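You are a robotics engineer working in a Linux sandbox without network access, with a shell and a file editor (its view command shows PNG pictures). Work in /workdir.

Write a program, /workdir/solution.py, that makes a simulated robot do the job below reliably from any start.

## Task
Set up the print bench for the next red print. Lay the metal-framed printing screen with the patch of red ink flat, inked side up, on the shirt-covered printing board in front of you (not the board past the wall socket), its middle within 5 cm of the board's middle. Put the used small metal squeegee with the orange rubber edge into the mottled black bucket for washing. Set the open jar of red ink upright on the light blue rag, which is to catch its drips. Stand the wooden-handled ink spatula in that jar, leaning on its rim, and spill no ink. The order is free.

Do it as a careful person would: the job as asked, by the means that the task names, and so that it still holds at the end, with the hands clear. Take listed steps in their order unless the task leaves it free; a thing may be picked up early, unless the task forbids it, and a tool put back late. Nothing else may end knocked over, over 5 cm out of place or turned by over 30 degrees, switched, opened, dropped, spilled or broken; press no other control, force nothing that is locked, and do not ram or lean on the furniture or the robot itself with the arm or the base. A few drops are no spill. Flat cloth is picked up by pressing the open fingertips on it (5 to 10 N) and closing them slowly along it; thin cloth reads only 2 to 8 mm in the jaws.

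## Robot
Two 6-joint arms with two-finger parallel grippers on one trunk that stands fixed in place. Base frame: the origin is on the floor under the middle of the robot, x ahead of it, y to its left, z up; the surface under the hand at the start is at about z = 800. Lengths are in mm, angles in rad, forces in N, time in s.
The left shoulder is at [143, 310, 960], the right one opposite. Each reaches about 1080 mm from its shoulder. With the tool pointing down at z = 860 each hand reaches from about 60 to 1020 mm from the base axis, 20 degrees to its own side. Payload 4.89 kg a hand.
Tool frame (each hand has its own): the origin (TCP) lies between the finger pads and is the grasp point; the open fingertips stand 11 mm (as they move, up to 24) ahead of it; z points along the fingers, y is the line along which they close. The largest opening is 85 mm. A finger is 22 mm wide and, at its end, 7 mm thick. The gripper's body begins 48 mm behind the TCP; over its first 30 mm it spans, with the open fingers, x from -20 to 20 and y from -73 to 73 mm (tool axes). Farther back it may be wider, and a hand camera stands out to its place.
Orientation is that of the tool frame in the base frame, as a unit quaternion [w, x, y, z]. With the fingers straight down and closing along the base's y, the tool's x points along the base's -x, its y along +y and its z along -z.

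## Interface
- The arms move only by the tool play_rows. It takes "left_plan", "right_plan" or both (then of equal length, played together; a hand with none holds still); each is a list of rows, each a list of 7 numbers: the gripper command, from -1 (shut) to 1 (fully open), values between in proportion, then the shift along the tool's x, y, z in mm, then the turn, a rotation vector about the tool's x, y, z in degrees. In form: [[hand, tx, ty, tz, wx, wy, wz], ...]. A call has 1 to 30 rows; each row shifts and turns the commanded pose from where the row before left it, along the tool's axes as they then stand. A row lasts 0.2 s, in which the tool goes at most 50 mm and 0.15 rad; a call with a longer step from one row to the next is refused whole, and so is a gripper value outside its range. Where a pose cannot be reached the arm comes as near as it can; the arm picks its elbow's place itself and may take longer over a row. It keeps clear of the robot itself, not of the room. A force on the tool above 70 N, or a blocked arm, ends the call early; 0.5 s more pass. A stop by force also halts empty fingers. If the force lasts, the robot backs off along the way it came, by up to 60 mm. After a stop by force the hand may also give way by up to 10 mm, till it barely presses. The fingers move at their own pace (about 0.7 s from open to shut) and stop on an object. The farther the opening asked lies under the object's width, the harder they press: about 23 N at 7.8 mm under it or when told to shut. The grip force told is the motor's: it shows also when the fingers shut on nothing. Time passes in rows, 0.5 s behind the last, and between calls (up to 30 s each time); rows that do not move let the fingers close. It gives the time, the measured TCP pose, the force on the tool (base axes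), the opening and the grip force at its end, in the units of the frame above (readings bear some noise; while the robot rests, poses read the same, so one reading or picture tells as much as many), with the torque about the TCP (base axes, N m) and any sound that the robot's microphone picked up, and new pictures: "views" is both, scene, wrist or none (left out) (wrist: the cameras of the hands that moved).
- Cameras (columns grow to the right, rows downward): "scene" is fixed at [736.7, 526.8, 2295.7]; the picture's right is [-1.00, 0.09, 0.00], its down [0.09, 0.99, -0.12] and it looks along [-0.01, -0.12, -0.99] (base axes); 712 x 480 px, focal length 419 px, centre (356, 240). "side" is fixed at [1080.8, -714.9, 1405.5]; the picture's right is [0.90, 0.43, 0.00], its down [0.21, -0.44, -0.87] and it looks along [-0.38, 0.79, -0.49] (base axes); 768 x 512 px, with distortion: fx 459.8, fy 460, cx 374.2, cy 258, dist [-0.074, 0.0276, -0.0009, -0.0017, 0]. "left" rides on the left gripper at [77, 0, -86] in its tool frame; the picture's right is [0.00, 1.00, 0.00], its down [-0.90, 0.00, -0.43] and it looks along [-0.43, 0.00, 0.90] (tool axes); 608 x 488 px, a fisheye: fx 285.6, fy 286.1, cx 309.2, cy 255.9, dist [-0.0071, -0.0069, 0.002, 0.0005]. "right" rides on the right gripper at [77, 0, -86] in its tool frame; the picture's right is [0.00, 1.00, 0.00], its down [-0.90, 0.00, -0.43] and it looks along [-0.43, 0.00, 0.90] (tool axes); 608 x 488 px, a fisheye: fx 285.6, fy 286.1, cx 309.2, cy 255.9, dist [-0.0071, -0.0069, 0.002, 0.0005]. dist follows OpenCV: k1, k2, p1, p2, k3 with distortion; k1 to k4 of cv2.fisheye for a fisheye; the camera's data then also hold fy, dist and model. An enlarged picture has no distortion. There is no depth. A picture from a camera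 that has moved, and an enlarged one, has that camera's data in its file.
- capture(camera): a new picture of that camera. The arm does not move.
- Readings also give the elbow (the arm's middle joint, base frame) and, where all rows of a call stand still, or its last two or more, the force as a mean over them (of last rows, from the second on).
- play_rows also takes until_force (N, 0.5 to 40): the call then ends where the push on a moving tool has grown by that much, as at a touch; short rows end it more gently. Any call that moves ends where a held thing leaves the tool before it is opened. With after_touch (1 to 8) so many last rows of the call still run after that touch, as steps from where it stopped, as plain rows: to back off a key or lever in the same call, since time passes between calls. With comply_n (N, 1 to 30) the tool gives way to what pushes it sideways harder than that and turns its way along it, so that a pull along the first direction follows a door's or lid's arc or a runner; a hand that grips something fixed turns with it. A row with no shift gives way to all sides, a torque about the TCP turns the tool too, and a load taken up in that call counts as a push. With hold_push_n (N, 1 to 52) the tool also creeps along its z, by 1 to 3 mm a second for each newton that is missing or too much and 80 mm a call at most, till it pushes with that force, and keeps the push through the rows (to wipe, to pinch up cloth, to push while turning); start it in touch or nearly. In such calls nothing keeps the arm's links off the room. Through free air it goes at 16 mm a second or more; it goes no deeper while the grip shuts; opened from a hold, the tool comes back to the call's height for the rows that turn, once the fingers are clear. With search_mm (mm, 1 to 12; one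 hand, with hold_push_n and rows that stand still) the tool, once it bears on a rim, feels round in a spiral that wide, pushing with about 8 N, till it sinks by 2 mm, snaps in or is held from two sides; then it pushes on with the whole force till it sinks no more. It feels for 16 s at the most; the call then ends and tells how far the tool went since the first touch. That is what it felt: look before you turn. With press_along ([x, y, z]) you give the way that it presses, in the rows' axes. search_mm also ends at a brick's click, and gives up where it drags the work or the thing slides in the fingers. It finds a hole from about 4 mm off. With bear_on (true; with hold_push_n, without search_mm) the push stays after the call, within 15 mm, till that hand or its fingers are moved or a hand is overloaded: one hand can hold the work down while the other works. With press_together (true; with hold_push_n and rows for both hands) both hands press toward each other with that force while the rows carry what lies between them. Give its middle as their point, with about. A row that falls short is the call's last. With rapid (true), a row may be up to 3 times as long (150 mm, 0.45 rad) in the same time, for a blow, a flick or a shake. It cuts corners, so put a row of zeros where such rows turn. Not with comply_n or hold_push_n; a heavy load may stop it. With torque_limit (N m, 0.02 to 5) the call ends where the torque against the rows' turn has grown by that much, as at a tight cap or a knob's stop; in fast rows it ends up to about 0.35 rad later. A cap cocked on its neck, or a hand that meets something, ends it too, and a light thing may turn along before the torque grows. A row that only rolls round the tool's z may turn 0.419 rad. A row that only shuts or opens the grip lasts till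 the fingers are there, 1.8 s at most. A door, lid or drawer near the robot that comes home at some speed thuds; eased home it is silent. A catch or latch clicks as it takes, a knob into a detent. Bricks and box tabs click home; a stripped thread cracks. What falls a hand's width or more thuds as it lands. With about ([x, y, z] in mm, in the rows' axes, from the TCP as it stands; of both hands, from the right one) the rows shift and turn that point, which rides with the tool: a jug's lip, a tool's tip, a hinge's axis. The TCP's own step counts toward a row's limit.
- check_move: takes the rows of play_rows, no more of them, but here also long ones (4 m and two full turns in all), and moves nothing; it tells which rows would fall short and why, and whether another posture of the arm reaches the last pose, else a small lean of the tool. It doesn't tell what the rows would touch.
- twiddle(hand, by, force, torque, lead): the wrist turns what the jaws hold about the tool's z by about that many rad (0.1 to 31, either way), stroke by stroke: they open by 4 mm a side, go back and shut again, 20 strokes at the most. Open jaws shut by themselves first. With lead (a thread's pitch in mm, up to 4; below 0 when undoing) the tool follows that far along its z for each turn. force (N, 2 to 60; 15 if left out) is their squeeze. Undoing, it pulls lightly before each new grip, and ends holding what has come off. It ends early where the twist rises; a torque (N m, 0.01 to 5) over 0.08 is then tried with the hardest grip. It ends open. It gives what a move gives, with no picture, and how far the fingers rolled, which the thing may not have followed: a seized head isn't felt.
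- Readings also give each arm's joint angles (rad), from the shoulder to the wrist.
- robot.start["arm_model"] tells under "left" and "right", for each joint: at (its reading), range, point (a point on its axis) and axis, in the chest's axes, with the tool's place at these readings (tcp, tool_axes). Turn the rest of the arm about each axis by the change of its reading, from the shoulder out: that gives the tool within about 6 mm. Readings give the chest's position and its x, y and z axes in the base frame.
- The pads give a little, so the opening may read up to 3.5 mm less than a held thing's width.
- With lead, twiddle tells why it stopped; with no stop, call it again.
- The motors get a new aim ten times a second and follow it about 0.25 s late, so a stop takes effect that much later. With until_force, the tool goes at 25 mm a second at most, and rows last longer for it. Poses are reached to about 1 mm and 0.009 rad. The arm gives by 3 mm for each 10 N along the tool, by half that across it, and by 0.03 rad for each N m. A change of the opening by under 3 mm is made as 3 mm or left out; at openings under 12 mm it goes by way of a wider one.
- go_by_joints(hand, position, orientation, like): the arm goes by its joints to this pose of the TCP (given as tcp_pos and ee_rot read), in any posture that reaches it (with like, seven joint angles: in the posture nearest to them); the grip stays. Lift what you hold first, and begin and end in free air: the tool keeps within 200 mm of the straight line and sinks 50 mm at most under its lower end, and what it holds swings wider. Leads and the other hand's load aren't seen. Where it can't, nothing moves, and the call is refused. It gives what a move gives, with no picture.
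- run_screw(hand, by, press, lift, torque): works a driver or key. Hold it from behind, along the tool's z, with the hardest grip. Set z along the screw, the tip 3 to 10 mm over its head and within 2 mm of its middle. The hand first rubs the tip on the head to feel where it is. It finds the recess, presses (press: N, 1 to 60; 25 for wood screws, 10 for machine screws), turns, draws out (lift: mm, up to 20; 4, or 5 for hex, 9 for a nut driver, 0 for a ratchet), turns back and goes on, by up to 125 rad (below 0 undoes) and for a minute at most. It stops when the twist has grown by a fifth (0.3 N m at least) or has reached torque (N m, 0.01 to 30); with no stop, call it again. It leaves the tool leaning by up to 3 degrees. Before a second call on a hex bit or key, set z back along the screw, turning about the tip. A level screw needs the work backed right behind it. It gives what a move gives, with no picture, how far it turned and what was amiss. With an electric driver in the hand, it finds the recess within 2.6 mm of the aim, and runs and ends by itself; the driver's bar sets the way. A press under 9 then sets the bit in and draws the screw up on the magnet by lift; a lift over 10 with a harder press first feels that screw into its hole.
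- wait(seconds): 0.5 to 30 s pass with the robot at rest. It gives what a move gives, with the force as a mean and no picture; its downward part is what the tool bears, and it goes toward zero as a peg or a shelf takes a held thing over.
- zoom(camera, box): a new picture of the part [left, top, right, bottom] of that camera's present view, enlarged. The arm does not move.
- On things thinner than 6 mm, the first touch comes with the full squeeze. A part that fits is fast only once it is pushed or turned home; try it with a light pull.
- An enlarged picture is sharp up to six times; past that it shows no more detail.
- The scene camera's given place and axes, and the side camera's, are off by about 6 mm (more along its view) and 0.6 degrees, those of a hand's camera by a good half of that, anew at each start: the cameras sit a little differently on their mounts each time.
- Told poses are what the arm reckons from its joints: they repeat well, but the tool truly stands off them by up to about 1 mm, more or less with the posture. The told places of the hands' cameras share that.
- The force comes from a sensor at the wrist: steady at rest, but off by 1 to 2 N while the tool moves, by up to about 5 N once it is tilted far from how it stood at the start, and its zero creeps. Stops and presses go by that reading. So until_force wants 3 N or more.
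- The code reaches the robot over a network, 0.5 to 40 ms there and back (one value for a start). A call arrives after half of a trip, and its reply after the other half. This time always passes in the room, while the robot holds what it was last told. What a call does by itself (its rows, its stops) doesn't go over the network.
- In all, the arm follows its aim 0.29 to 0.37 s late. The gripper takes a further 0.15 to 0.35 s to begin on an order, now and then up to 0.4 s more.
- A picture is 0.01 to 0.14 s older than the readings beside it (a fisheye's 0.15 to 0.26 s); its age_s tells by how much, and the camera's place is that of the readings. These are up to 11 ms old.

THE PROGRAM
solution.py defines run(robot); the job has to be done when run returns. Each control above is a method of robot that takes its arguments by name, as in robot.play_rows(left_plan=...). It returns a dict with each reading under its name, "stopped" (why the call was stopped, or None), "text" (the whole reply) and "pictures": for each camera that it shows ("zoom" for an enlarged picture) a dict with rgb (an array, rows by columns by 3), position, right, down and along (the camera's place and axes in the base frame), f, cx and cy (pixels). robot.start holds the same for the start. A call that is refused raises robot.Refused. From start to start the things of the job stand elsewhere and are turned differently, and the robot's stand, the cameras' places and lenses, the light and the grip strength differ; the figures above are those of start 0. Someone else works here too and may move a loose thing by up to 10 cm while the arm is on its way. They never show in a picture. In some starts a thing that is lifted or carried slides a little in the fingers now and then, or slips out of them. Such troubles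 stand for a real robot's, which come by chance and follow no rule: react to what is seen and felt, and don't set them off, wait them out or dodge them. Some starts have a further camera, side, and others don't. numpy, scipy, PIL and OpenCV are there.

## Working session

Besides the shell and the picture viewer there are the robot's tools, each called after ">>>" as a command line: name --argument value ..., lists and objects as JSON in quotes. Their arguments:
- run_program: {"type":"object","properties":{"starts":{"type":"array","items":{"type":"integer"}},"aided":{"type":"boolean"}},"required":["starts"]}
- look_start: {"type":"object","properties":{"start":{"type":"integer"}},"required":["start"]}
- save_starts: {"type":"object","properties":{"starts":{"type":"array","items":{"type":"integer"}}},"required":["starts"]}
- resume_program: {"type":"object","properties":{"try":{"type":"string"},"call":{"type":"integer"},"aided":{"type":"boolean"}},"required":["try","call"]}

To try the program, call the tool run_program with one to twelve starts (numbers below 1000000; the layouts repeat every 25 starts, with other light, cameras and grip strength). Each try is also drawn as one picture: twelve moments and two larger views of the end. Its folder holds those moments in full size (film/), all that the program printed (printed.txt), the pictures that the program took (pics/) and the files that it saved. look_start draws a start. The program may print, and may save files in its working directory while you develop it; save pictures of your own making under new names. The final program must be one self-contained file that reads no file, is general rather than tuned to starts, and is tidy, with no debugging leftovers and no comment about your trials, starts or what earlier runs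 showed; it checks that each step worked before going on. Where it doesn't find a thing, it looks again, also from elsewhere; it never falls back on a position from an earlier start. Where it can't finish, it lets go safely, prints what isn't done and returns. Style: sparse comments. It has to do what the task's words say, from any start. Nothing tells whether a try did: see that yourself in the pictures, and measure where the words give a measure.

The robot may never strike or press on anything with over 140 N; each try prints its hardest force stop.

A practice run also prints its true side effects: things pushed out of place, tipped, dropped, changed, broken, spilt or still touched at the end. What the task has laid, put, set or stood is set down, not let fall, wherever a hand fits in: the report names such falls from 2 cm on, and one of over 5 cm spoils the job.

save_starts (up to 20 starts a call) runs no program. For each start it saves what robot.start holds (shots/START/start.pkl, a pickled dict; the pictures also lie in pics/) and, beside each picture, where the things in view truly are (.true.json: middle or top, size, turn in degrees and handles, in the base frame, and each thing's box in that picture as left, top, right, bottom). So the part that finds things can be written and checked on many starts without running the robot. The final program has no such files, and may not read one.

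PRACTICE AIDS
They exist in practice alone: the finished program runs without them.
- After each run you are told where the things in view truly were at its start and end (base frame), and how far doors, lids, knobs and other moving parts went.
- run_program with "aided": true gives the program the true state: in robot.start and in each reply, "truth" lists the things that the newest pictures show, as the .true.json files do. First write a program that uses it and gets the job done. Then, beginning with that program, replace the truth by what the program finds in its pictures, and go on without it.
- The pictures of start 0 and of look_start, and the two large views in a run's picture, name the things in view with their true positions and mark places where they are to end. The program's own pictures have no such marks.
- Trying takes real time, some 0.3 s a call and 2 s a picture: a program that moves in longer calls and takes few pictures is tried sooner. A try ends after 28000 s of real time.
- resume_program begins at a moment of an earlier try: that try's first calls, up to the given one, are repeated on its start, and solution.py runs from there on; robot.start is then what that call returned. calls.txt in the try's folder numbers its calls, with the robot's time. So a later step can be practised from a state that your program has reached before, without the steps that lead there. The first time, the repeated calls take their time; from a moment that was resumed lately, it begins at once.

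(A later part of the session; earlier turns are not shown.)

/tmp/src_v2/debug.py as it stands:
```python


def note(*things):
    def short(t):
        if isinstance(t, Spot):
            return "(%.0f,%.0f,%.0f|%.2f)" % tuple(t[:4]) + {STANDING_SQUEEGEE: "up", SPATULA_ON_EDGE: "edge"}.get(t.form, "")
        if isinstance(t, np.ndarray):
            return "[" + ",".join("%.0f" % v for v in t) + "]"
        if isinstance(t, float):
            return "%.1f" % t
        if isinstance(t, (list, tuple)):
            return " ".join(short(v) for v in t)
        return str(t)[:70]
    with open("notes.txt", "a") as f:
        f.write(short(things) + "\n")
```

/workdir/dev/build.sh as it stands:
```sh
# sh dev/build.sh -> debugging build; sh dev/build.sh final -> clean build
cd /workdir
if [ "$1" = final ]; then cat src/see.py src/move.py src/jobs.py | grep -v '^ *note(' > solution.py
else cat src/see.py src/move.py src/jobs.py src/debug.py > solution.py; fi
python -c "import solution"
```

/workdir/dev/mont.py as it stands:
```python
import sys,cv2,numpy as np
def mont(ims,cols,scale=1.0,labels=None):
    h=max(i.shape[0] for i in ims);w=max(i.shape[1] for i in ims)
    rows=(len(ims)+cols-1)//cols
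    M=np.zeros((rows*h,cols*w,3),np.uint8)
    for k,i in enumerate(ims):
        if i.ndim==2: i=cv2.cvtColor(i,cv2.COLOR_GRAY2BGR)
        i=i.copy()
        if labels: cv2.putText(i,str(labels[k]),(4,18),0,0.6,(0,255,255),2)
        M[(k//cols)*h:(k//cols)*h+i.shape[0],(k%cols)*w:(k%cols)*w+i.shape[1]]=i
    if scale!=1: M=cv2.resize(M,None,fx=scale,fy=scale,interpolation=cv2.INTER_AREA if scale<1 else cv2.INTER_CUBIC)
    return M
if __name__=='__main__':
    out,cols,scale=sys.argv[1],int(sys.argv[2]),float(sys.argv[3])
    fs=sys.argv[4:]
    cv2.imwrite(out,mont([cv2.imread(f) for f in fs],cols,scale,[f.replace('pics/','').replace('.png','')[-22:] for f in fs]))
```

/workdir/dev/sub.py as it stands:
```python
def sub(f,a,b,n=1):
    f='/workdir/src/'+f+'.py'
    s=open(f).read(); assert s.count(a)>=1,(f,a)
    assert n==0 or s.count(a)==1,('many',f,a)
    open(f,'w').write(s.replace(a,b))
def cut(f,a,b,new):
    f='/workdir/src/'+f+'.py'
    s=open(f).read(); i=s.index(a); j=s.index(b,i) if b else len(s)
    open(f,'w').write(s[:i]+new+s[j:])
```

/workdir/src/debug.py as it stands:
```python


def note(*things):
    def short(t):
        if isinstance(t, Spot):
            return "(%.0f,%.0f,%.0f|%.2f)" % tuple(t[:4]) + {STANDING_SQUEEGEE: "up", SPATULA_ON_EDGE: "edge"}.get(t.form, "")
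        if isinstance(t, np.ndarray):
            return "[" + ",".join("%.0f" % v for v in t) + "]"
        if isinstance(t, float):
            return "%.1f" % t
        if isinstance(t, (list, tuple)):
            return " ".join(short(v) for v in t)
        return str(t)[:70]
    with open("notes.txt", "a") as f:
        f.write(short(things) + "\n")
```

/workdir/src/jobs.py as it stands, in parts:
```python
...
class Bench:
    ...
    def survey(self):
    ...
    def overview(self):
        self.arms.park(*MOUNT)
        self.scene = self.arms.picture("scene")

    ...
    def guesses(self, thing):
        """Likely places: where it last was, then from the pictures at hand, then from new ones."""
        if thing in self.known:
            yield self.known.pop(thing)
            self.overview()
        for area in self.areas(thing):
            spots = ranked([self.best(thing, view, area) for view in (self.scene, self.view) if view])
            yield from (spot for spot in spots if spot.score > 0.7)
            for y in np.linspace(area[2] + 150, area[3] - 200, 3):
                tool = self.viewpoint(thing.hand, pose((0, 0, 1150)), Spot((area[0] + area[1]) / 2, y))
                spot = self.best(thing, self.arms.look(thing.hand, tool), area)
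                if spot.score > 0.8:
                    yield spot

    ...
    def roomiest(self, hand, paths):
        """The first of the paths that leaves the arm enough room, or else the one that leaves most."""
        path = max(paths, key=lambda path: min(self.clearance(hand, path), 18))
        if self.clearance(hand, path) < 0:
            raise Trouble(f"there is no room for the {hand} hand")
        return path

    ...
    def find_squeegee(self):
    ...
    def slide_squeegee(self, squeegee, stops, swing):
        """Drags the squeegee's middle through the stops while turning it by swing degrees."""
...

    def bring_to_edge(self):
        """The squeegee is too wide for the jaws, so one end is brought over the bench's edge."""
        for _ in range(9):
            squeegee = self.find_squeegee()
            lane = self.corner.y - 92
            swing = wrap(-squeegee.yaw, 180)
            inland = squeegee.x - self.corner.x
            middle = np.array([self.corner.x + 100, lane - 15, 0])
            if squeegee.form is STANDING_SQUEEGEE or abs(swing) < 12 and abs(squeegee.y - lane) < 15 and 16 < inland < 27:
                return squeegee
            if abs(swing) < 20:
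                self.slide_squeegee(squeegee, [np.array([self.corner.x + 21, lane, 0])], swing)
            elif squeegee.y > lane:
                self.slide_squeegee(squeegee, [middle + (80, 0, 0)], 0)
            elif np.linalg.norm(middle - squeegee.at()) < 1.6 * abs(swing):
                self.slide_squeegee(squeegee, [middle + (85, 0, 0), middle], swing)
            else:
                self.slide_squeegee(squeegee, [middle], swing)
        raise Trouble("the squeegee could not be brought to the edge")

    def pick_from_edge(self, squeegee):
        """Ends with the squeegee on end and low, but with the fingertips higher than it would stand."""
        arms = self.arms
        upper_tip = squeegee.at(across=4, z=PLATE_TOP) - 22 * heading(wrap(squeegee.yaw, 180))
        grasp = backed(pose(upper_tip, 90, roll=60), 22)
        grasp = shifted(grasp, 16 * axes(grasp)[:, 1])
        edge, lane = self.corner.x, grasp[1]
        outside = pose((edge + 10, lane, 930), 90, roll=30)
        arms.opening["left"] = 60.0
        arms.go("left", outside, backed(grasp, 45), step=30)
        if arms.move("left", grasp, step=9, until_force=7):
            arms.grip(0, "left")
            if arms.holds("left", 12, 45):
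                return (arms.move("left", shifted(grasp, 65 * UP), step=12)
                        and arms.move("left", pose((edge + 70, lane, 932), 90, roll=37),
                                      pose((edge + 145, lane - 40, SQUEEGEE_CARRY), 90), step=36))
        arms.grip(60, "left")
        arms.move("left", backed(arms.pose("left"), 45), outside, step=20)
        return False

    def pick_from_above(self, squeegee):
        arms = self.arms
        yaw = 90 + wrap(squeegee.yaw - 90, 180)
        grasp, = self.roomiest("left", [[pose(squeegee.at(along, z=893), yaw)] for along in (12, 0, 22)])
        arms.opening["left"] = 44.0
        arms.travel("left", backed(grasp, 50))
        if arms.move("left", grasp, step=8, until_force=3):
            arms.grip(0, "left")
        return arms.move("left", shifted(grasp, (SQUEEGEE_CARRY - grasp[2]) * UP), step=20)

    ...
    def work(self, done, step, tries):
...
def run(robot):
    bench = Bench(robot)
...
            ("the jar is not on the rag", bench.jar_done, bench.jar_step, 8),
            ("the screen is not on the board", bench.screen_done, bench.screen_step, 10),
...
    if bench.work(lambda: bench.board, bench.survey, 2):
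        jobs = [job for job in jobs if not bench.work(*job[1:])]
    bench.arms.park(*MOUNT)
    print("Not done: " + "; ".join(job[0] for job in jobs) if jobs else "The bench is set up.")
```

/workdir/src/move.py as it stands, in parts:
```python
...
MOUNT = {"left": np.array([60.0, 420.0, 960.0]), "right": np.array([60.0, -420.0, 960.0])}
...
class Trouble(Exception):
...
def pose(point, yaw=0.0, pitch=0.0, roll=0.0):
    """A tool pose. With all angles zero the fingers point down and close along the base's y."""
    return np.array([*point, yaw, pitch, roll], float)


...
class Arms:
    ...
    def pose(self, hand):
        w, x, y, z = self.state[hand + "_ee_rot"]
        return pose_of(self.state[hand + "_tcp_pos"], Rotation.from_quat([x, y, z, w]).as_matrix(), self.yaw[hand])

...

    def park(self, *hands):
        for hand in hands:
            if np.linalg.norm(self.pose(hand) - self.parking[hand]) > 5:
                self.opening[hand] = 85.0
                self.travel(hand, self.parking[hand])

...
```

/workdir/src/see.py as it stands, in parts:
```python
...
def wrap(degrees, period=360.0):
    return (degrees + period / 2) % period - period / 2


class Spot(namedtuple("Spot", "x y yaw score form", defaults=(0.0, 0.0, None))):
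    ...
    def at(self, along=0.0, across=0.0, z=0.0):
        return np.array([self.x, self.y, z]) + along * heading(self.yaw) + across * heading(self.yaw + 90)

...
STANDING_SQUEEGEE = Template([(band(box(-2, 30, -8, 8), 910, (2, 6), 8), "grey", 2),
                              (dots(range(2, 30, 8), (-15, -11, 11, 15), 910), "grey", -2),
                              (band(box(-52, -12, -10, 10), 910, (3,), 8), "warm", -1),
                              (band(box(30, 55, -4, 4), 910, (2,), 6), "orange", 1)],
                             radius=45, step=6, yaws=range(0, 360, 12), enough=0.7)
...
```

```bash
cd /workdir && for d in runs/027_start*; do echo "== $d"; grep -E 'DROP|TROUBLE|short|left the|LET GO|draw|dipped' $d/notes.txt | cut -c1-110; done; grep -n -E 'squeegee|drag|TROUBLE' runs/027_start24/notes.txt | cut -c1-120 | head -70
```

```text
== runs/027_start14
DROP squeegee [392,479,968,90,-0,0] -> [332,637,810] 101.0 tilt 4 [794,825]
DROP squeegee [295,702,914,90,0,44] -> [307,703,854] -173.0 tilt 65 [798,910]
LET GO left [295,702,914,90,1,44] 16.0
DROP squeegee [338,695,938,90,0,31] -> [327,689,810] -174.0 tilt 4 [794,825]
DROP  spatula [377,-156,997,38,33,0] -> [419,-133,809] 19.0 tilt 1 [800,818]
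draw [357,-152,840,70,0,0] [-35,-94,0]
DROP  spatula [364,-179,971,6,10,-0] -> [417,-148,808] 30.0 tilt 178 [800,817]
DROP  spatula [366,-178,950,23,0,0] -> [384,-105,809] -5.0 tilt 0 [801,817]
draw [318,-99,840,36,0,0] [-81,-59,0]
dipped [1,-0,-20,-0,0,0] 22.1
== runs/027_start17
DROP squeegee [459,661,1060,90,0,0] -> [546,627,810] 169.0 tilt 176 [794,825]
DROP squeegee [378,862,932,90,0,37] -> [330,775,810] 132.0 tilt 4 [794,825]
DROP squeegee [377,852,932,90,0,37] -> [387,853,855] -176.0 tilt 72 [798,912]
DROP  spatula [372,-209,870,-4,0,0] -> [421,-257,808] -1.0 tilt 0 [800,816]
DROP  spatula [422,-5,988,25,18,-0] -> [487,-7,808] 56.0 tilt 0 [800,816]
DROP  spatula [418,-37,950,1,0,0] -> [478,-81,808] 36.0 tilt 180 [800,816]
dipped [1,-0,-23,-1,0,0] 22.0
== runs/027_start20
DROP squeegee [403,702,968,90,-0,0] -> [330,715,810] 3.0 tilt 4 [794,825]
STOP right [329,-32,925,-15,-0,0] 0.0 right hand): the held thing left the tool; the commanded pose is now t
DROP  spatula [319,-41,888,-13,0,0] -> [368,-60,808] -13.0 tilt 0 [800,816]
DROP  spatula [395,100,951,90,43,-0] -> [399,130,878] 95.0 tilt 44 [800,956]
== runs/027_start21
DROP squeegee [328,898,905,90,0,48] -> [350,904,849] -175.0 tilt 50 [796,901]
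LET GO left [328,899,905,91,0,48] 16.0
DROP squeegee [388,894,938,90,0,31] -> [356,883,810] 178.0 tilt 4 [794,825]
DROP  spatula [346,-87,885,-8,0,0] -> [394,-108,808] -3.0 tilt 0 [800,816]
DROP  spatula [453,105,951,90,43,-0] -> [455,133,878] 93.0 tilt 44 [800,955]
== runs/027_start23
DROP squeegee [421,918,932,90,0,37] -> [430,914,855] -11.0 tilt 73 [798,913]
DROP squeegee [461,824,968,81,0,-0] -> [461,904,855] -14.0 tilt 90 [800,910]
DROP squeegee [516,426,972,90,0,0] -> [522,433,859] -29.0 tilt 90 [804,914]
DROP  spatula [448,-24,937,-17,0,0] -> [500,-48,808] -16.0 tilt 0 [800,816]
dipped [0,1,-15,0,-0,0] 21.8
== runs/027_start24
DROP squeegee [387,842,938,90,0,31] -> [391,829,852] -170.0 tilt 60 [797,908]
TROUBLE the squeegee could not be brought to the edge
TROUBLE the squeegee could not be brought to the edge
DROP squeegee [350,854,918,90,0,42] -> [370,854,853] 169.0 tilt 61 [797,909]
short left [551,335,1182,0,0,-0] [548,336,1190,0,0,0] None
DROP squeegee [387,843,938,90,0,31] -> [379,830,810] 176.0 tilt 4 [794,825]
STOP left [410,832,949,90,-0,20] 0.0 left hand): the held thing left the tool; the commanded pose is now th
STOP left [474,412,1100,90,-0,-0] 0.0 (left hand): the held thing left the tool; the commanded pose is now t
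dipped [0,0,-22,-0,0,-0] 22.0
== runs/027_start4
dipped [-1,1,-23,0,-0,0] 22.1
== runs/027_start7
DROP squeegee [393,960,914,90,-0,44] -> [408,950,853] -11.0 tilt 61 [797,909]
LET GO left [393,960,914,90,-0,44] 16.0
DROP squeegee [500,780,968,90,0,0] -> [583,873,810] -177.0 tilt 176 [794,825]
DROP squeegee [474,928,956,90,0,12] -> [577,878,810] -33.0 tilt 4 [794,825]
DROP  spatula [499,112,1027,71,25,-0] -> [508,105,808] 142.0 tilt 2 [800,817]
DROP  spatula [520,62,950,78,-10,0] -> [514,116,809] 159.0 tilt 1 [800,818]
DROP  spatula [573,92,874,157,-10,0] -> [515,116,809] 158.0 tilt 1 [800,818]
dipped [0,1,-10,0,-0,-0] 22.0
4:SEE squeegee (523,754,92|1.61)
6:drag [519,754,842,40,0,0] [407,833,842,140,0,0] 49.5
8:SEE squeegee (408,830,180|1.65)
10:drag [408,826,842,90,0,0] [327,848,842,90,0,0] 44.4
12:SEE squeegee (330,852,178|1.49)
14:DROP squeegee [387,842,938,90,0,31] -> [391,829,852] -170.0 tilt 60 [797,908]
17:SEE squeegee (369,821,-175|1.59)
19:drag [369,817,842,93,0,0] [326,848,842,87,0,0] 44.4
21:SEE squeegee (331,854,166|1.48)
23:drag [330,850,842,82,0,0] [326,848,842,98,0,0] 42.4
25:SEE squeegee (328,854,167|1.48)
27:drag [327,850,842,83,0,0] [325,849,842,97,0,0] 42.5
29:SEE squeegee (327,854,168|1.47)
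31:drag [326,850,842,83,0,0] [326,849,842,97,0,0] 43.0
33:SEE squeegee (326,854,167|1.47)
35:drag [325,850,842,83,0,0] [326,849,842,97,0,0] 43.0
37:SEE squeegee (326,854,168|1.49)
39:drag [326,850,842,83,0,0] [326,848,842,97,0,0] 42.6
41:SEE squeegee (327,854,167|1.48)
43:drag [326,850,842,83,0,0] [326,849,842,97,0,0] 43.5
45:SEE squeegee (327,855,167|1.49)
47:drag [326,851,842,83,0,0] [326,849,842,97,0,0] 43.1
49:SEE squeegee (326,854,168|1.48)
51:drag [325,850,842,83,0,0] [326,849,842,97,0,0] 43.0
53:TROUBLE the squeegee could not be brought to the edge
56:SEE squeegee (326,854,167|1.48)
58:drag [325,850,842,82,0,0] [325,849,842,98,0,0] 43.4
60:SEE squeegee (326,854,168|1.48)
62:drag [326,850,842,83,0,0] [326,848,842,97,0,0] 42.8
64:SEE squeegee (325,854,167|1.46)
66:drag [325,851,842,83,0,0] [325,849,842,97,0,0] 42.7
68:SEE squeegee (326,854,167|1.48)
70:drag [325,850,842,83,0,0] [326,849,842,97,0,0] 43.4
72:SEE squeegee (326,854,167|1.47)
74:drag [325,850,842,83,0,0] [326,849,842,97,0,0] 43.0
76:SEE squeegee (326,854,167|1.50)
78:drag [325,850,842,83,0,0] [326,849,842,97,0,0] 43.0
80:SEE squeegee (325,854,168|1.48)
82:drag [324,850,842,83,0,0] [326,848,842,97,0,0] 42.4
84:SEE squeegee (326,854,167|1.49)
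86:drag [325,850,842,83,0,0] [326,849,842,97,0,0] 42.9
88:SEE squeegee (326,854,167|1.48)
90:drag [325,850,842,83,0,0] [326,848,842,97,0,0] 43.0
92:TROUBLE the squeegee could not be brought to the edge
95:SEE squeegee (326,854,168|1.45)
97:DROP squeegee [350,854,918,90,0,42] -> [370,854,853] 169.0 tilt 61 [797,909]
101:SEE squeegee (345,855,170|1.53)
103:drag [344,851,842,84,0,0] [326,849,842,96,0,0] 42.0
105:SEE squeegee (327,854,180|1.50)
107:DROP squeegee [387,843,938,90,0,31] -> [379,830,810] 176.0 tilt 4 [794,825]
110:SEE squeegee (383,827,175|1.63)
112:drag [383,823,842,87,0,0] [326,848,842,93,0,0] 44.4
114:SEE squeegee (330,852,174|1.47)
119:SEE squeegee (416,826,176|1.65)
121:drag [416,822,842,88,0,0] [327,849,842,92,0,0] 44.4
123:SEE squeegee (333,854,175|1.50)
125:drag [333,850,842,87,0,0] [326,849,842,93,0,0] 43.4
127:SEE squeegee (327,854,178|1.49)
132:MISS squeegee (474,412,0|0.00) (544,584,-96|0.91)
133:SEE squeegee (547,621,-101|1.61)
135:drag [551,621,842,135,0,0] [408,829,842,45,0,0] 52.3
137:SEE squeegee (419,832,175|1.70)
139:drag [418,828,842,87,0,0] [327,848,842,93,0,0] 44.4
141:SEE squeegee (330,851,177|1.54)
```

```bash
cd /workdir/dev && python - <<'E'
from sub import *
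J='jobs'
cut(J,'    def bring_to_edge','    def pick_from_edge','''    def bring_to_edge(self):
        """The squeegee is too wide for the jaws, so one end is brought over the bench's edge."""
        for _ in range(9):
            squeegee = self.find_squeegee()
            lane = self.corner.y - 92
            swing = wrap(-squeegee.yaw, 180)
            placed = abs(swing) < 12 and abs(squeegee.y - lane) < 15 and 16 < squeegee.x - self.corner.x < 27
            if placed or squeegee.form is STANDING_SQUEEGEE:
                return squeegee
            edge, inland = np.array([self.corner.x + 21, lane, 0]), np.array([self.corner.x + 100, lane - 15, 0])
            goal = edge if abs(swing) < 20 else inland
            if goal is inland and squeegee.y > lane:
                self.slide_squeegee(squeegee, [inland + (80, 0, 0)], 0)
            elif np.linalg.norm(goal - squeegee.at()) < 1.6 * abs(swing):
                # It follows the fingers' turn only while it slides.
                self.slide_squeegee(squeegee, [goal + (20 + 0.7 * abs(swing), 0, 0), goal], swing)
            else:
                self.slide_squeegee(squeegee, [goal], swing)
        raise Trouble("the squeegee could not be brought to the edge")

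''')
sub('move','''    def park(self, *hands):
        for hand in hands:
            if np.linalg.norm(self.pose(hand) - self.parking[hand]) > 5:
''','''    def parked(self, *hands):
        return all(np.linalg.norm(self.pose(hand) - self.parking[hand]) < 6 for hand in hands or MOUNT)

    def park(self, *hands):
        for hand in hands or MOUNT:
            if not self.parked(hand):
''')
sub(J,'        self.arms.park(*MOUNT)\n','        self.arms.park()\n')
cut(J,'    if bench.work(lambda',None,'''    surveyed = bench.work(lambda: bench.board, bench.survey, 2)
    undone = [text for text, *job in jobs if not (surveyed and bench.work(*job))]
    if not bench.work(bench.arms.parked, bench.arms.park, 2):
        undone.append("the hands are not clear")
    print("Not done: " + "; ".join(undone) if undone else "The bench is set up.")
''')
E
cd /workdir; sh dev/build.sh; grep -n -A4 wait runs/024_start17/calls.txt | tail -6; grep -n wait runs/027_start24/calls.txt
```

```text
--
309:309 577.7 s wait
310-310 577.7 s capture
311-311 577.7 s capture
312-312 580.2 s play_rows
313-313 582.9 s play_rows
31:31 57.9 s wait
194:194 306.7 s wait
216:216 344.4 s wait
```

```bash
cd /workdir; grep -n -A4 wait runs/024_start17/calls.txt | head -18
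```

```text
40:40 75.1 s wait
41-41 75.1 s capture
42-42 75.1 s capture
43-43 77.8 s play_rows
44-44 82.9 s play_rows
--
71:71 130.6 s wait
72-72 130.6 s capture
73-73 130.6 s capture
74-74 133.1 s play_rows
75-75 137.8 s play_rows
--
85:85 154.9 s wait
86-86 154.9 s capture
87-87 154.9 s capture
88-88 157.6 s play_rows
89-89 162.1 s play_rows
--
```

>>> resume_program --try "024_start17" --call 88

```text
start 17: the program ran to its end; ended at 886 s after 336 calls; force stops 0; side effects: small squeegee was let fall 4 cm into its place; picture: runs/028_start17/film.png
truly, at the start (base frame, mm): inking screen middle [931.0, 680.0, 827.0], turned -90.0 degrees; left platen top [928.0, 40.0, 812.0], turned -90.0 degrees; small squeegee middle [368.0, 749.0, 810.0], turned 68.0 degrees; small bucket middle [466.0, 463.0, 880.0], turned 91.0 degrees; red ink jar middle [470.0, -88.0, 843.0], turned -68.0 degrees; wiping rag middle [450.0, 111.0, 802.0], its own corners [[345.0, 198.0, 800.0], [360.0, 7.0, 800.0], [551.0, 26.0, 800.0], [535.0, 215.0, 800.0]], 96% lying open; ink spatula middle [363.0, -200.0, 808.0], turned 0.0 degrees; red jar top [470.0, -88.0, 804.0], turned -68.0 degrees
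truly, at the end (base frame, mm): inking screen middle [919.0, 31.0, 829.0], turned -90.0 degrees; left platen top [928.0, 40.0, 812.0], turned -90.0 degrees; small squeegee middle [399.0, 902.0, 855.0], turned -9.0 degrees; small bucket middle [466.0, 463.0, 880.0], turned 91.0 degrees; red ink jar middle [450.0, 119.0, 843.0], turned -72.0 degrees; wiping rag middle [450.0, 112.0, 801.0], its own corners [[344.0, 201.0, 800.0], [360.0, 6.0, 800.0], [552.0, 25.0, 800.0], [537.0, 218.0, 800.0]], 98% lying open; ink spatula middle [450.0, 88.0, 878.0], turned 90.0 degrees; red jar top [450.0, 119.0, 805.0], turned -72.0 degrees
Trouble: the squeegee was not found
Trouble: the squeegee was not found
Trouble: the squeegee was not found
Trouble: the squeegee was not found
Trouble: the squeegee was not found
Trouble: the squeegee was not found
Trouble: the squeegee was not found
Trouble: the squeegee was not found
Not done: the squeegee is not in the bucket
```

```bash
cd /workdir; head -24 runs/028_start17/notes.txt | cut -c1-120; ls runs/028_start17/pics | grep png | head -14 | tr '\n' ' '; python dev/mont.py /tmp/m1.png 3 0.8 $(ls runs/028_start17/pics/*.png | head -9 | tail -6) runs/024_start17/pics/107_scene.png runs/024_start17/pics/108_left.png runs/024_start17/pics/111_left.png
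```

```text
SEE printing board (928,31,0|1.32)
SEE bucket (467,457,0|2.62)
rubber 0
MISS squeegee (323,113,-86|0.81)up (427,136,76|0.59)up
MISS squeegee (354,380,-22|0.74)up (312,286,-83|0.53)up
MISS squeegee (309,114,-84|0.80)up (415,135,83|0.58)up
MISS squeegee (309,361,-83|0.81)up (276,293,-100|0.26)
MISS squeegee (354,380,-23|0.74)up (313,287,-82|0.52)up
MISS squeegee (624,410,-163|0.71)up (573,538,-71|0.79)up
MISS squeegee (573,538,-71|0.79)up (578,529,-60|0.76)up
MISS squeegee (340,285,87|0.85)up (309,202,-83|0.59)up
MISS squeegee (341,639,88|0.85)up (308,487,-81|0.60)up
TROUBLE the squeegee was not found
SEE bucket (466,457,0|2.45)
rubber 0
MISS squeegee (326,110,-85|0.83)up (431,135,86|0.58)up
MISS squeegee (354,380,-22|0.74)up (312,286,-82|0.51)up
MISS squeegee (312,609,84|0.80)up (483,597,-169|0.47)up
MISS squeegee (310,115,-85|0.81)up (413,136,78|0.57)up
short left [450,740,1152,0,-0,-0] [455,739,1150,0,0,0] None
MISS squeegee (310,367,-84|0.80)up (301,205,88|0.83)up
MISS squeegee (301,205,88|0.83)up (464,86,-65|0.46)up
MISS squeegee (354,380,-23|0.74)up (313,287,-83|0.53)up
MISS squeegee (340,284,87|0.85)up (308,201,-84|0.61)up
113_scene.png 115_left.png 117_left.png 120_left.png 122_left.png 124_left.png 127_left.png 129_left.png 131_left.png 134_left.png 136_left.png 138_left.png 140_left.png 143_left.png 
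```

View /tmp/m1.png

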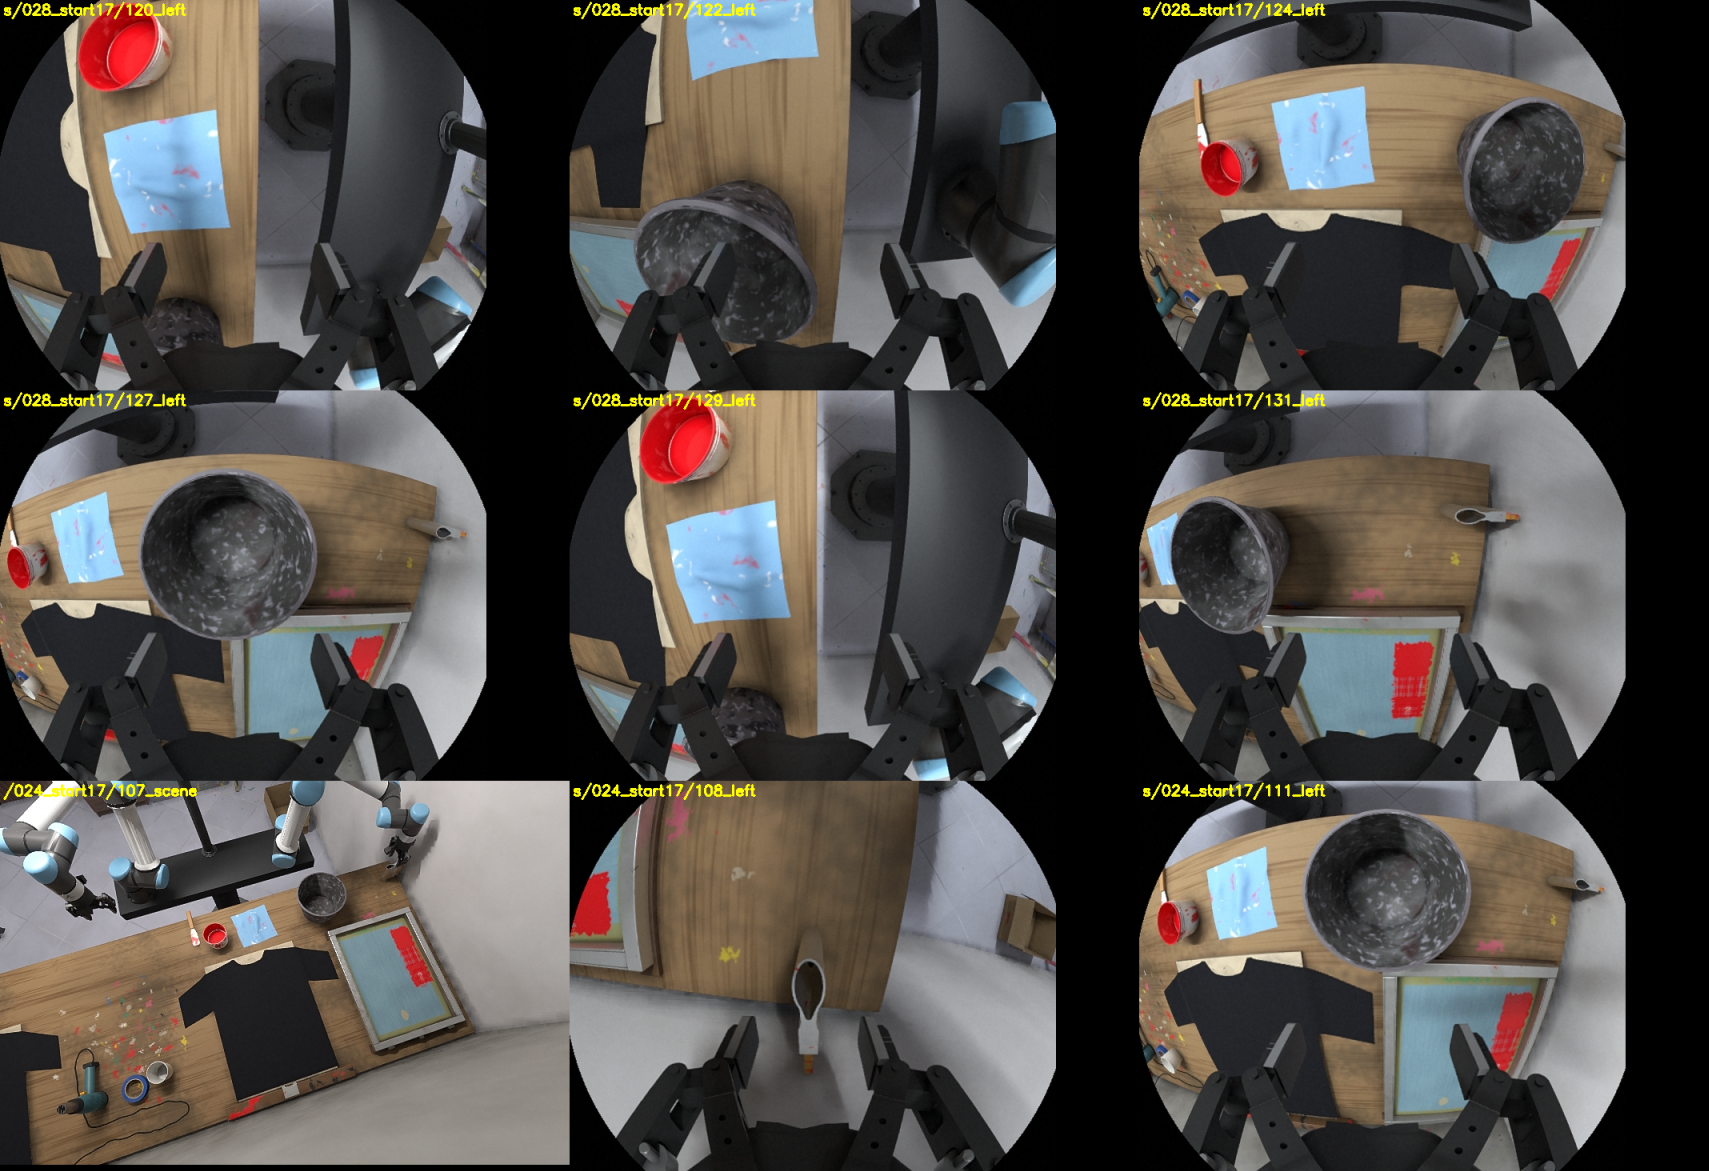

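```bash
cd /workdir/dev && python - <<'E'
from sub import *
sub('jobs','np.linspace(area[2] + 150, area[3] - 200, 3)','np.linspace(area[3] - 50, area[2] + 150, 4)')
E
cd /workdir; cat > dev/d3.py <<'E'

def run(robot):
    bench = Bench(robot)
    bench.survey()
    print(bench.work(bench.squeegee_done, bench.squeegee_step, 2))
E
cat src/see.py src/move.py src/jobs.py src/debug.py dev/d3.py > solution.py
```

```text
(no output)
```

>>> resume_program --try "024_start17" --call 88

```text
start 17: the program ran to its end; ended at 199 s after 20 calls; force stops 0; side effects: small squeegee was let fall 4 cm into its place; picture: runs/029_start17/film.png
truly, at the start (base frame, mm): inking screen middle [931.0, 680.0, 827.0], turned -90.0 degrees; left platen top [928.0, 40.0, 812.0], turned -90.0 degrees; small squeegee middle [368.0, 749.0, 810.0], turned 68.0 degrees; small bucket middle [466.0, 463.0, 880.0], turned 91.0 degrees; red ink jar middle [470.0, -88.0, 843.0], turned -68.0 degrees; wiping rag middle [450.0, 111.0, 802.0], its own corners [[345.0, 198.0, 800.0], [360.0, 7.0, 800.0], [551.0, 26.0, 800.0], [535.0, 215.0, 800.0]], 96% lying open; ink spatula middle [363.0, -200.0, 808.0], turned 0.0 degrees; red jar top [470.0, -88.0, 804.0], turned -68.0 degrees
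truly, at the end (base frame, mm): inking screen middle [931.0, 680.0, 827.0], turned -90.0 degrees; left platen top [928.0, 40.0, 812.0], turned -90.0 degrees; small squeegee middle [399.0, 902.0, 855.0], turned -9.0 degrees; small bucket middle [466.0, 463.0, 880.0], turned 91.0 degrees; red ink jar middle [470.0, -88.0, 843.0], turned -68.0 degrees; wiping rag middle [450.0, 111.0, 802.0], its own corners [[345.0, 198.0, 800.0], [360.0, 7.0, 800.0], [551.0, 26.0, 800.0], [535.0, 215.0, 800.0]], 96% lying open; ink spatula middle [363.0, -200.0, 808.0], turned 0.0 degrees; red jar top [470.0, -88.0, 804.0], turned -68.0 degrees
Trouble: there is no room for the left hand
Trouble: there is no room for the left hand
False
```

```bash
cd /workdir; d=$(ls -d runs/029*); cut -c1-120 $d/notes.txt | head -40; ls $d/pics | grep png | tr '\n' ' '
```

```text
SEE printing board (928,31,0|1.33)
SEE bucket (466,457,0|2.69)
rubber 0
MISS squeegee (322,107,-83|0.82)up (427,134,82|0.59)up
MISS squeegee (353,380,-23|0.74)up (312,286,-82|0.52)up
SEE squeegee (392,900,96|1.25)up
corner (294,948,0|2.97)
TROUBLE there is no room for the left hand
SEE bucket (467,457,0|2.49)
rubber 0
SEE squeegee (392,899,96|1.22)up
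corner (293,948,0|3.01)
TROUBLE there is no room for the left hand
SEE bucket (467,457,0|2.57)
rubber 0
114_scene.png 116_left.png 118_left.png 121_left.png 123_left.png 126_left.png 128_left.png 130_left.png 133_left.png 135_left.png 
```

```bash
cd /workdir/dev && python - <<'E'
from sub import *
sub('jobs','''        grasp, = self.roomiest("left", [[pose(squeegee.at(along, z=893), yaw)] for along in (12, 0, 22)])
''','''        grasp, = self.roomiest("left", [[pose(squeegee.at(along, z=893), yaw, pitch)]
                                        for pitch in (0, -8, 8) for along in (12, 0, 22)])
''')
E
cd /workdir; cat src/see.py src/move.py src/jobs.py src/debug.py dev/d3.py > solution.py
```

```text
(no output)
```

>>> resume_program --try "024_start17" --call 88

```text
start 17: the program ran to its end; ended at 220 s after 27 calls; force stops 0; side effects: none; picture: runs/030_start17/film.png
truly, at the start (base frame, mm): inking screen middle [931.0, 680.0, 827.0], turned -90.0 degrees; left platen top [928.0, 40.0, 812.0], turned -90.0 degrees; small squeegee middle [368.0, 749.0, 810.0], turned 68.0 degrees; small bucket middle [466.0, 463.0, 880.0], turned 91.0 degrees; red ink jar middle [470.0, -88.0, 843.0], turned -68.0 degrees; wiping rag middle [450.0, 111.0, 802.0], its own corners [[345.0, 198.0, 800.0], [360.0, 7.0, 800.0], [551.0, 26.0, 800.0], [535.0, 215.0, 800.0]], 96% lying open; ink spatula middle [363.0, -200.0, 808.0], turned 0.0 degrees; red jar top [470.0, -88.0, 804.0], turned -68.0 degrees
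truly, at the end (base frame, mm): inking screen middle [931.0, 680.0, 827.0], turned -90.0 degrees; left platen top [928.0, 40.0, 812.0], turned -90.0 degrees; small squeegee middle [471.0, 457.0, 859.0], turned -62.0 degrees; small bucket middle [466.0, 463.0, 880.0], turned 91.0 degrees; red ink jar middle [470.0, -88.0, 843.0], turned -68.0 degrees; wiping rag middle [450.0, 111.0, 802.0], its own corners [[345.0, 198.0, 800.0], [360.0, 7.0, 800.0], [551.0, 26.0, 800.0], [535.0, 215.0, 800.0]], 96% lying open; ink spatula middle [363.0, -200.0, 808.0], turned 0.0 degrees; red jar top [470.0, -88.0, 804.0], turned -68.0 degrees
True
```

```bash
cd /workdir; d=$(ls -d runs/030*); cut -c1-120 $d/notes.txt | head -40
```

```text
SEE printing board (928,31,0|1.32)
SEE bucket (466,456,0|2.69)
rubber 0
MISS squeegee (322,102,-83|0.81)up (501,-27,-170|0.57)
MISS squeegee (353,380,-23|0.74)up (312,287,-82|0.52)up
SEE squeegee (391,899,94|1.24)up
corner (294,948,0|2.95)
bucket (470,464,0|1.73) 16.1
STOP left [471,464,904,90,-0,-0] 16.1 left hand): the force on the tool changed by as much as was asked; the
SEE bucket (467,457,0|2.52)
rubber 74
```

```bash
cd /workdir; sh dev/build.sh final; wc solution.py; awk 'length>120{print FILENAME": "FNR": "length}' solution.py; python -m pyflakes solution.py 2>&1 | head; grep -n '#' solution.py | cut -c1-150; python - <<'E'
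import ast,re
src=open('/workdir/solution.py').read()
t=ast.parse(src)
names=[n.name for n in ast.walk(t) if isinstance(n,(ast.FunctionDef,ast.ClassDef))]
names+=[x.id for n in t.body if isinstance(n,ast.Assign) for tt in n.targets for x in ast.walk(tt) if isinstance(x,ast.Name)]
print([n for n in names if len(re.findall(r'\b'+n+r'\b',src))<2])
for f in ast.walk(t):
    if isinstance(f,ast.FunctionDef):
        st={x.id for x in ast.walk(f) if isinstance(x,ast.Name) and isinstance(x.ctx,ast.Store)}|{a.arg for a in f.args.args}
        ld={x.id for x in ast.walk(f) if isinstance(x,ast.Name) and isinstance(x.ctx,ast.Load)}
        if st-ld-{'_'}: print(f.name,st-ld)
E
grep -n 'views' solution.py; sed -n '/# ---- spatula/,$p' solution.py
```

```text
  954  5190 45055 solution.py
solution.py: 619: 121
python3.13: No module named pyflakes
38:# ---------------------------------------------------------------- seeing
243:# ---------------------------------------------------------------- moving
433:# ---------------------------------------------------------------- the job
465:    # ---- finding things
507:            # Turned round, the camera is on the wall's side and has the bench as its background.
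590:    # ---- squeegee
642:                # It follows the fingers' turn only while it slides.
719:    # ---- jar
751:    # ---- screen
754:        # A little short of the middle, so that the frame's pins clear the hinge block.
833:    # ---- spatula
918:    # ---- the whole
['run']
jar_grasp {'self'}
bar_grasp {'self'}
364:    def play(self, paths, step=45, rest=0, views="none", **options):
378:            self.state = self.robot.play_rows(**plans, views=views if last == total else "none", **options)
    # ---- spatula

    def spatula_done(self):
        self.arms.park("left")
        self.arms.opening["right"] = 85.0
        jar = self.locate(JAR)
        handle = HANDLE_ON_RIM.best(self.view, around(jar, 0))
        return handle.score >= 1

    def draw_clear(self, spatula):
        """A spatula close beside the jar, or with its blade on the jar or the frame, is drawn away by its handle."""
        jar, handle, tip = self.known[JAR].at(), spatula.at(-65), spatula.at(103)
        if np.linalg.norm(handle - jar) < 135 or np.linalg.norm(tip - jar) < JAR_RADIUS + 5:
            way = unit(handle - jar)
        elif not self.on_bare_bench(*tip[:2]):
            way = -heading(spatula.yaw)
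        else:
            return False
        yaw = wrist_yaw("right", handle, np.degrees(np.arctan2(-way[1], -way[0])))
        start = backed(pose(handle + HANDLE_TOP * UP, yaw), FINGERTIP)
        self.drag("right", [start, shifted(start, 50 * way)], 6)
        self.known[SPATULA] = Spot(*(spatula.at() + 50 * way)[:2])
        return True

    def dip_path(self, spatula, grasp, yaw):
        """The blade goes toward the far corner of the jar's floor: from nearer by, the handle tips it out."""
        tip = spatula.at(103, z=BENCH + 3)
        rotation = turn(UP, yaw) @ turn((0, 1, 0), 43) @ turn(UP, -grasp[3])
        return [swung(grasp, tip, rotation, self.known[JAR].at(z=z) + beyond * heading(yaw), yaw)
                for beyond, z in ((15, JAR_RIM + 30), (38, JAR_FLOOR + 22))]

    def spatula_plan(self, spatula):
        """A grasp and a way into the jar, best from the near side, so that only the blade passes over the ink."""
        yaw = wrist_yaw("right", spatula.at(-55), spatula.yaw)
        for dip_yaw in (90, 45, 0, -45, -90):
            for pitch in (0, 10, -10, 20, -17, -24):
                tips = spatula.at(-55, z=BENCH + 2.5 + 11 * abs(np.sin(np.radians(pitch))))
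                grasp = backed(pose(tips, yaw, pitch), FINGERTIP)
                path = self.dip_path(spatula, grasp, dip_yaw)
                if (all(SHORTEST_REACH < reach_of("right", tool) < LONGEST_REACH - 10 for tool in (grasp, *path))
                        and min(self.clearance("right", path), self.clearance("right", [grasp])) > 10):
                    return grasp, dip_yaw
        raise Trouble("the spatula cannot be taken to the jar from where it lies")

    def pick_spatula(self, grasp):
        arms = self.arms
        arms.go("right", backed(grasp, 25), step=20)
        if arms.move("right", grasp, step=6, until_force=5):
            arms.grip(0, "right")
            if arms.holds("right", 11, 27):
                return True
            arms.grip(48, "right")
        arms.move("right", backed(arms.pose("right"), 60), step=20)
        return False

    def dip_spatula(self, spatula, grasp, dip_yaw):
        arms, jar = self.arms, self.known[JAR]
        beside = within_reach("right", pose(jar.at(-45, -155, 950), -20, grasp[4]))
        path = [shifted(grasp, 20 * UP), beside]
        if spatula.y > beside[1] or abs(grasp[3]) > 45:
            path.insert(1, shifted(grasp, (beside[2] - grasp[2]) * UP))
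        if not arms.move("right", *path, step=30, rest=2):
            return
        seen = self.best(JAR, arms.picture("right"), around(jar, 130))
        if seen.score < 0.7 or seen.gap(jar) > 13:
            arms.move("right", *reversed(path[:-1]), step=30)
            raise Trouble("the jar is no longer there")
        if arms.holds("right", 11, 27) and arms.move("right", *self.dip_path(spatula, grasp, dip_yaw), step=22):
            arms.lower(34, "right", force=5)
            arms.grip(42, "right")
            arms.move("right", backed(arms.pose("right"), 50), step=12)

    def spatula_step(self):
        if not self.jar_done():
            return self.jar_step()
        spatula = self.locate(SPATULA)
        if self.draw_clear(spatula):
            return
        self.arms.opening["right"] = 48.0
        spatula = self.hover(SPATULA, spatula, lambda spatula: backed(self.spatula_plan(spatula)[0], 85))
        grasp, dip_yaw = self.spatula_plan(spatula)
        if self.pick_spatula(grasp):
            self.dip_spatula(spatula, grasp, dip_yaw)
            self.known[SPATULA] = Spot(*self.arms.pose("right")[:2])

    # ---- the whole

    def let_go(self):
        """Sets down what a hand still holds and draws the hands back."""
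        arms = self.arms
        for hand in MOUNT:
            if arms.holds(hand, 1.2, 45):
                arms.lower(arms.pose(hand)[2] - BENCH - 20, hand)
                arms.grip(arms.width(hand) + 20, hand)
        for hand in MOUNT:
            if arms.pose(hand)[2] < 925:
                arms.move(hand, backed(arms.pose(hand), 40), step=20)

    def work(self, done, step, tries):
        for remaining in range(tries, -1, -1):
            try:
                if done():
                    return True
                if remaining:
                    step()
            except (Trouble, self.arms.robot.Refused) as trouble:
                print("Trouble:", trouble)
            self.let_go()
        return False


def run(robot):
    bench = Bench(robot)
    jobs = [("the squeegee is not in the bucket", bench.squeegee_done, bench.squeegee_step, 8),
            ("the jar is not on the rag", bench.jar_done, bench.jar_step, 8),
            ("the screen is not on the board", bench.screen_done, bench.screen_step, 10),
            ("the spatula is not in the jar", bench.spatula_done, bench.spatula_step, 10)]
    surveyed = bench.work(lambda: bench.board, bench.survey, 2)
    undone = [text for text, *job in jobs if not (surveyed and bench.work(*job))]
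    if not bench.work(bench.arms.parked, bench.arms.park, 2):
        undone.append("the hands are not clear")
    print("Not done: " + "; ".join(undone) if undone else "The bench is set up.")
```

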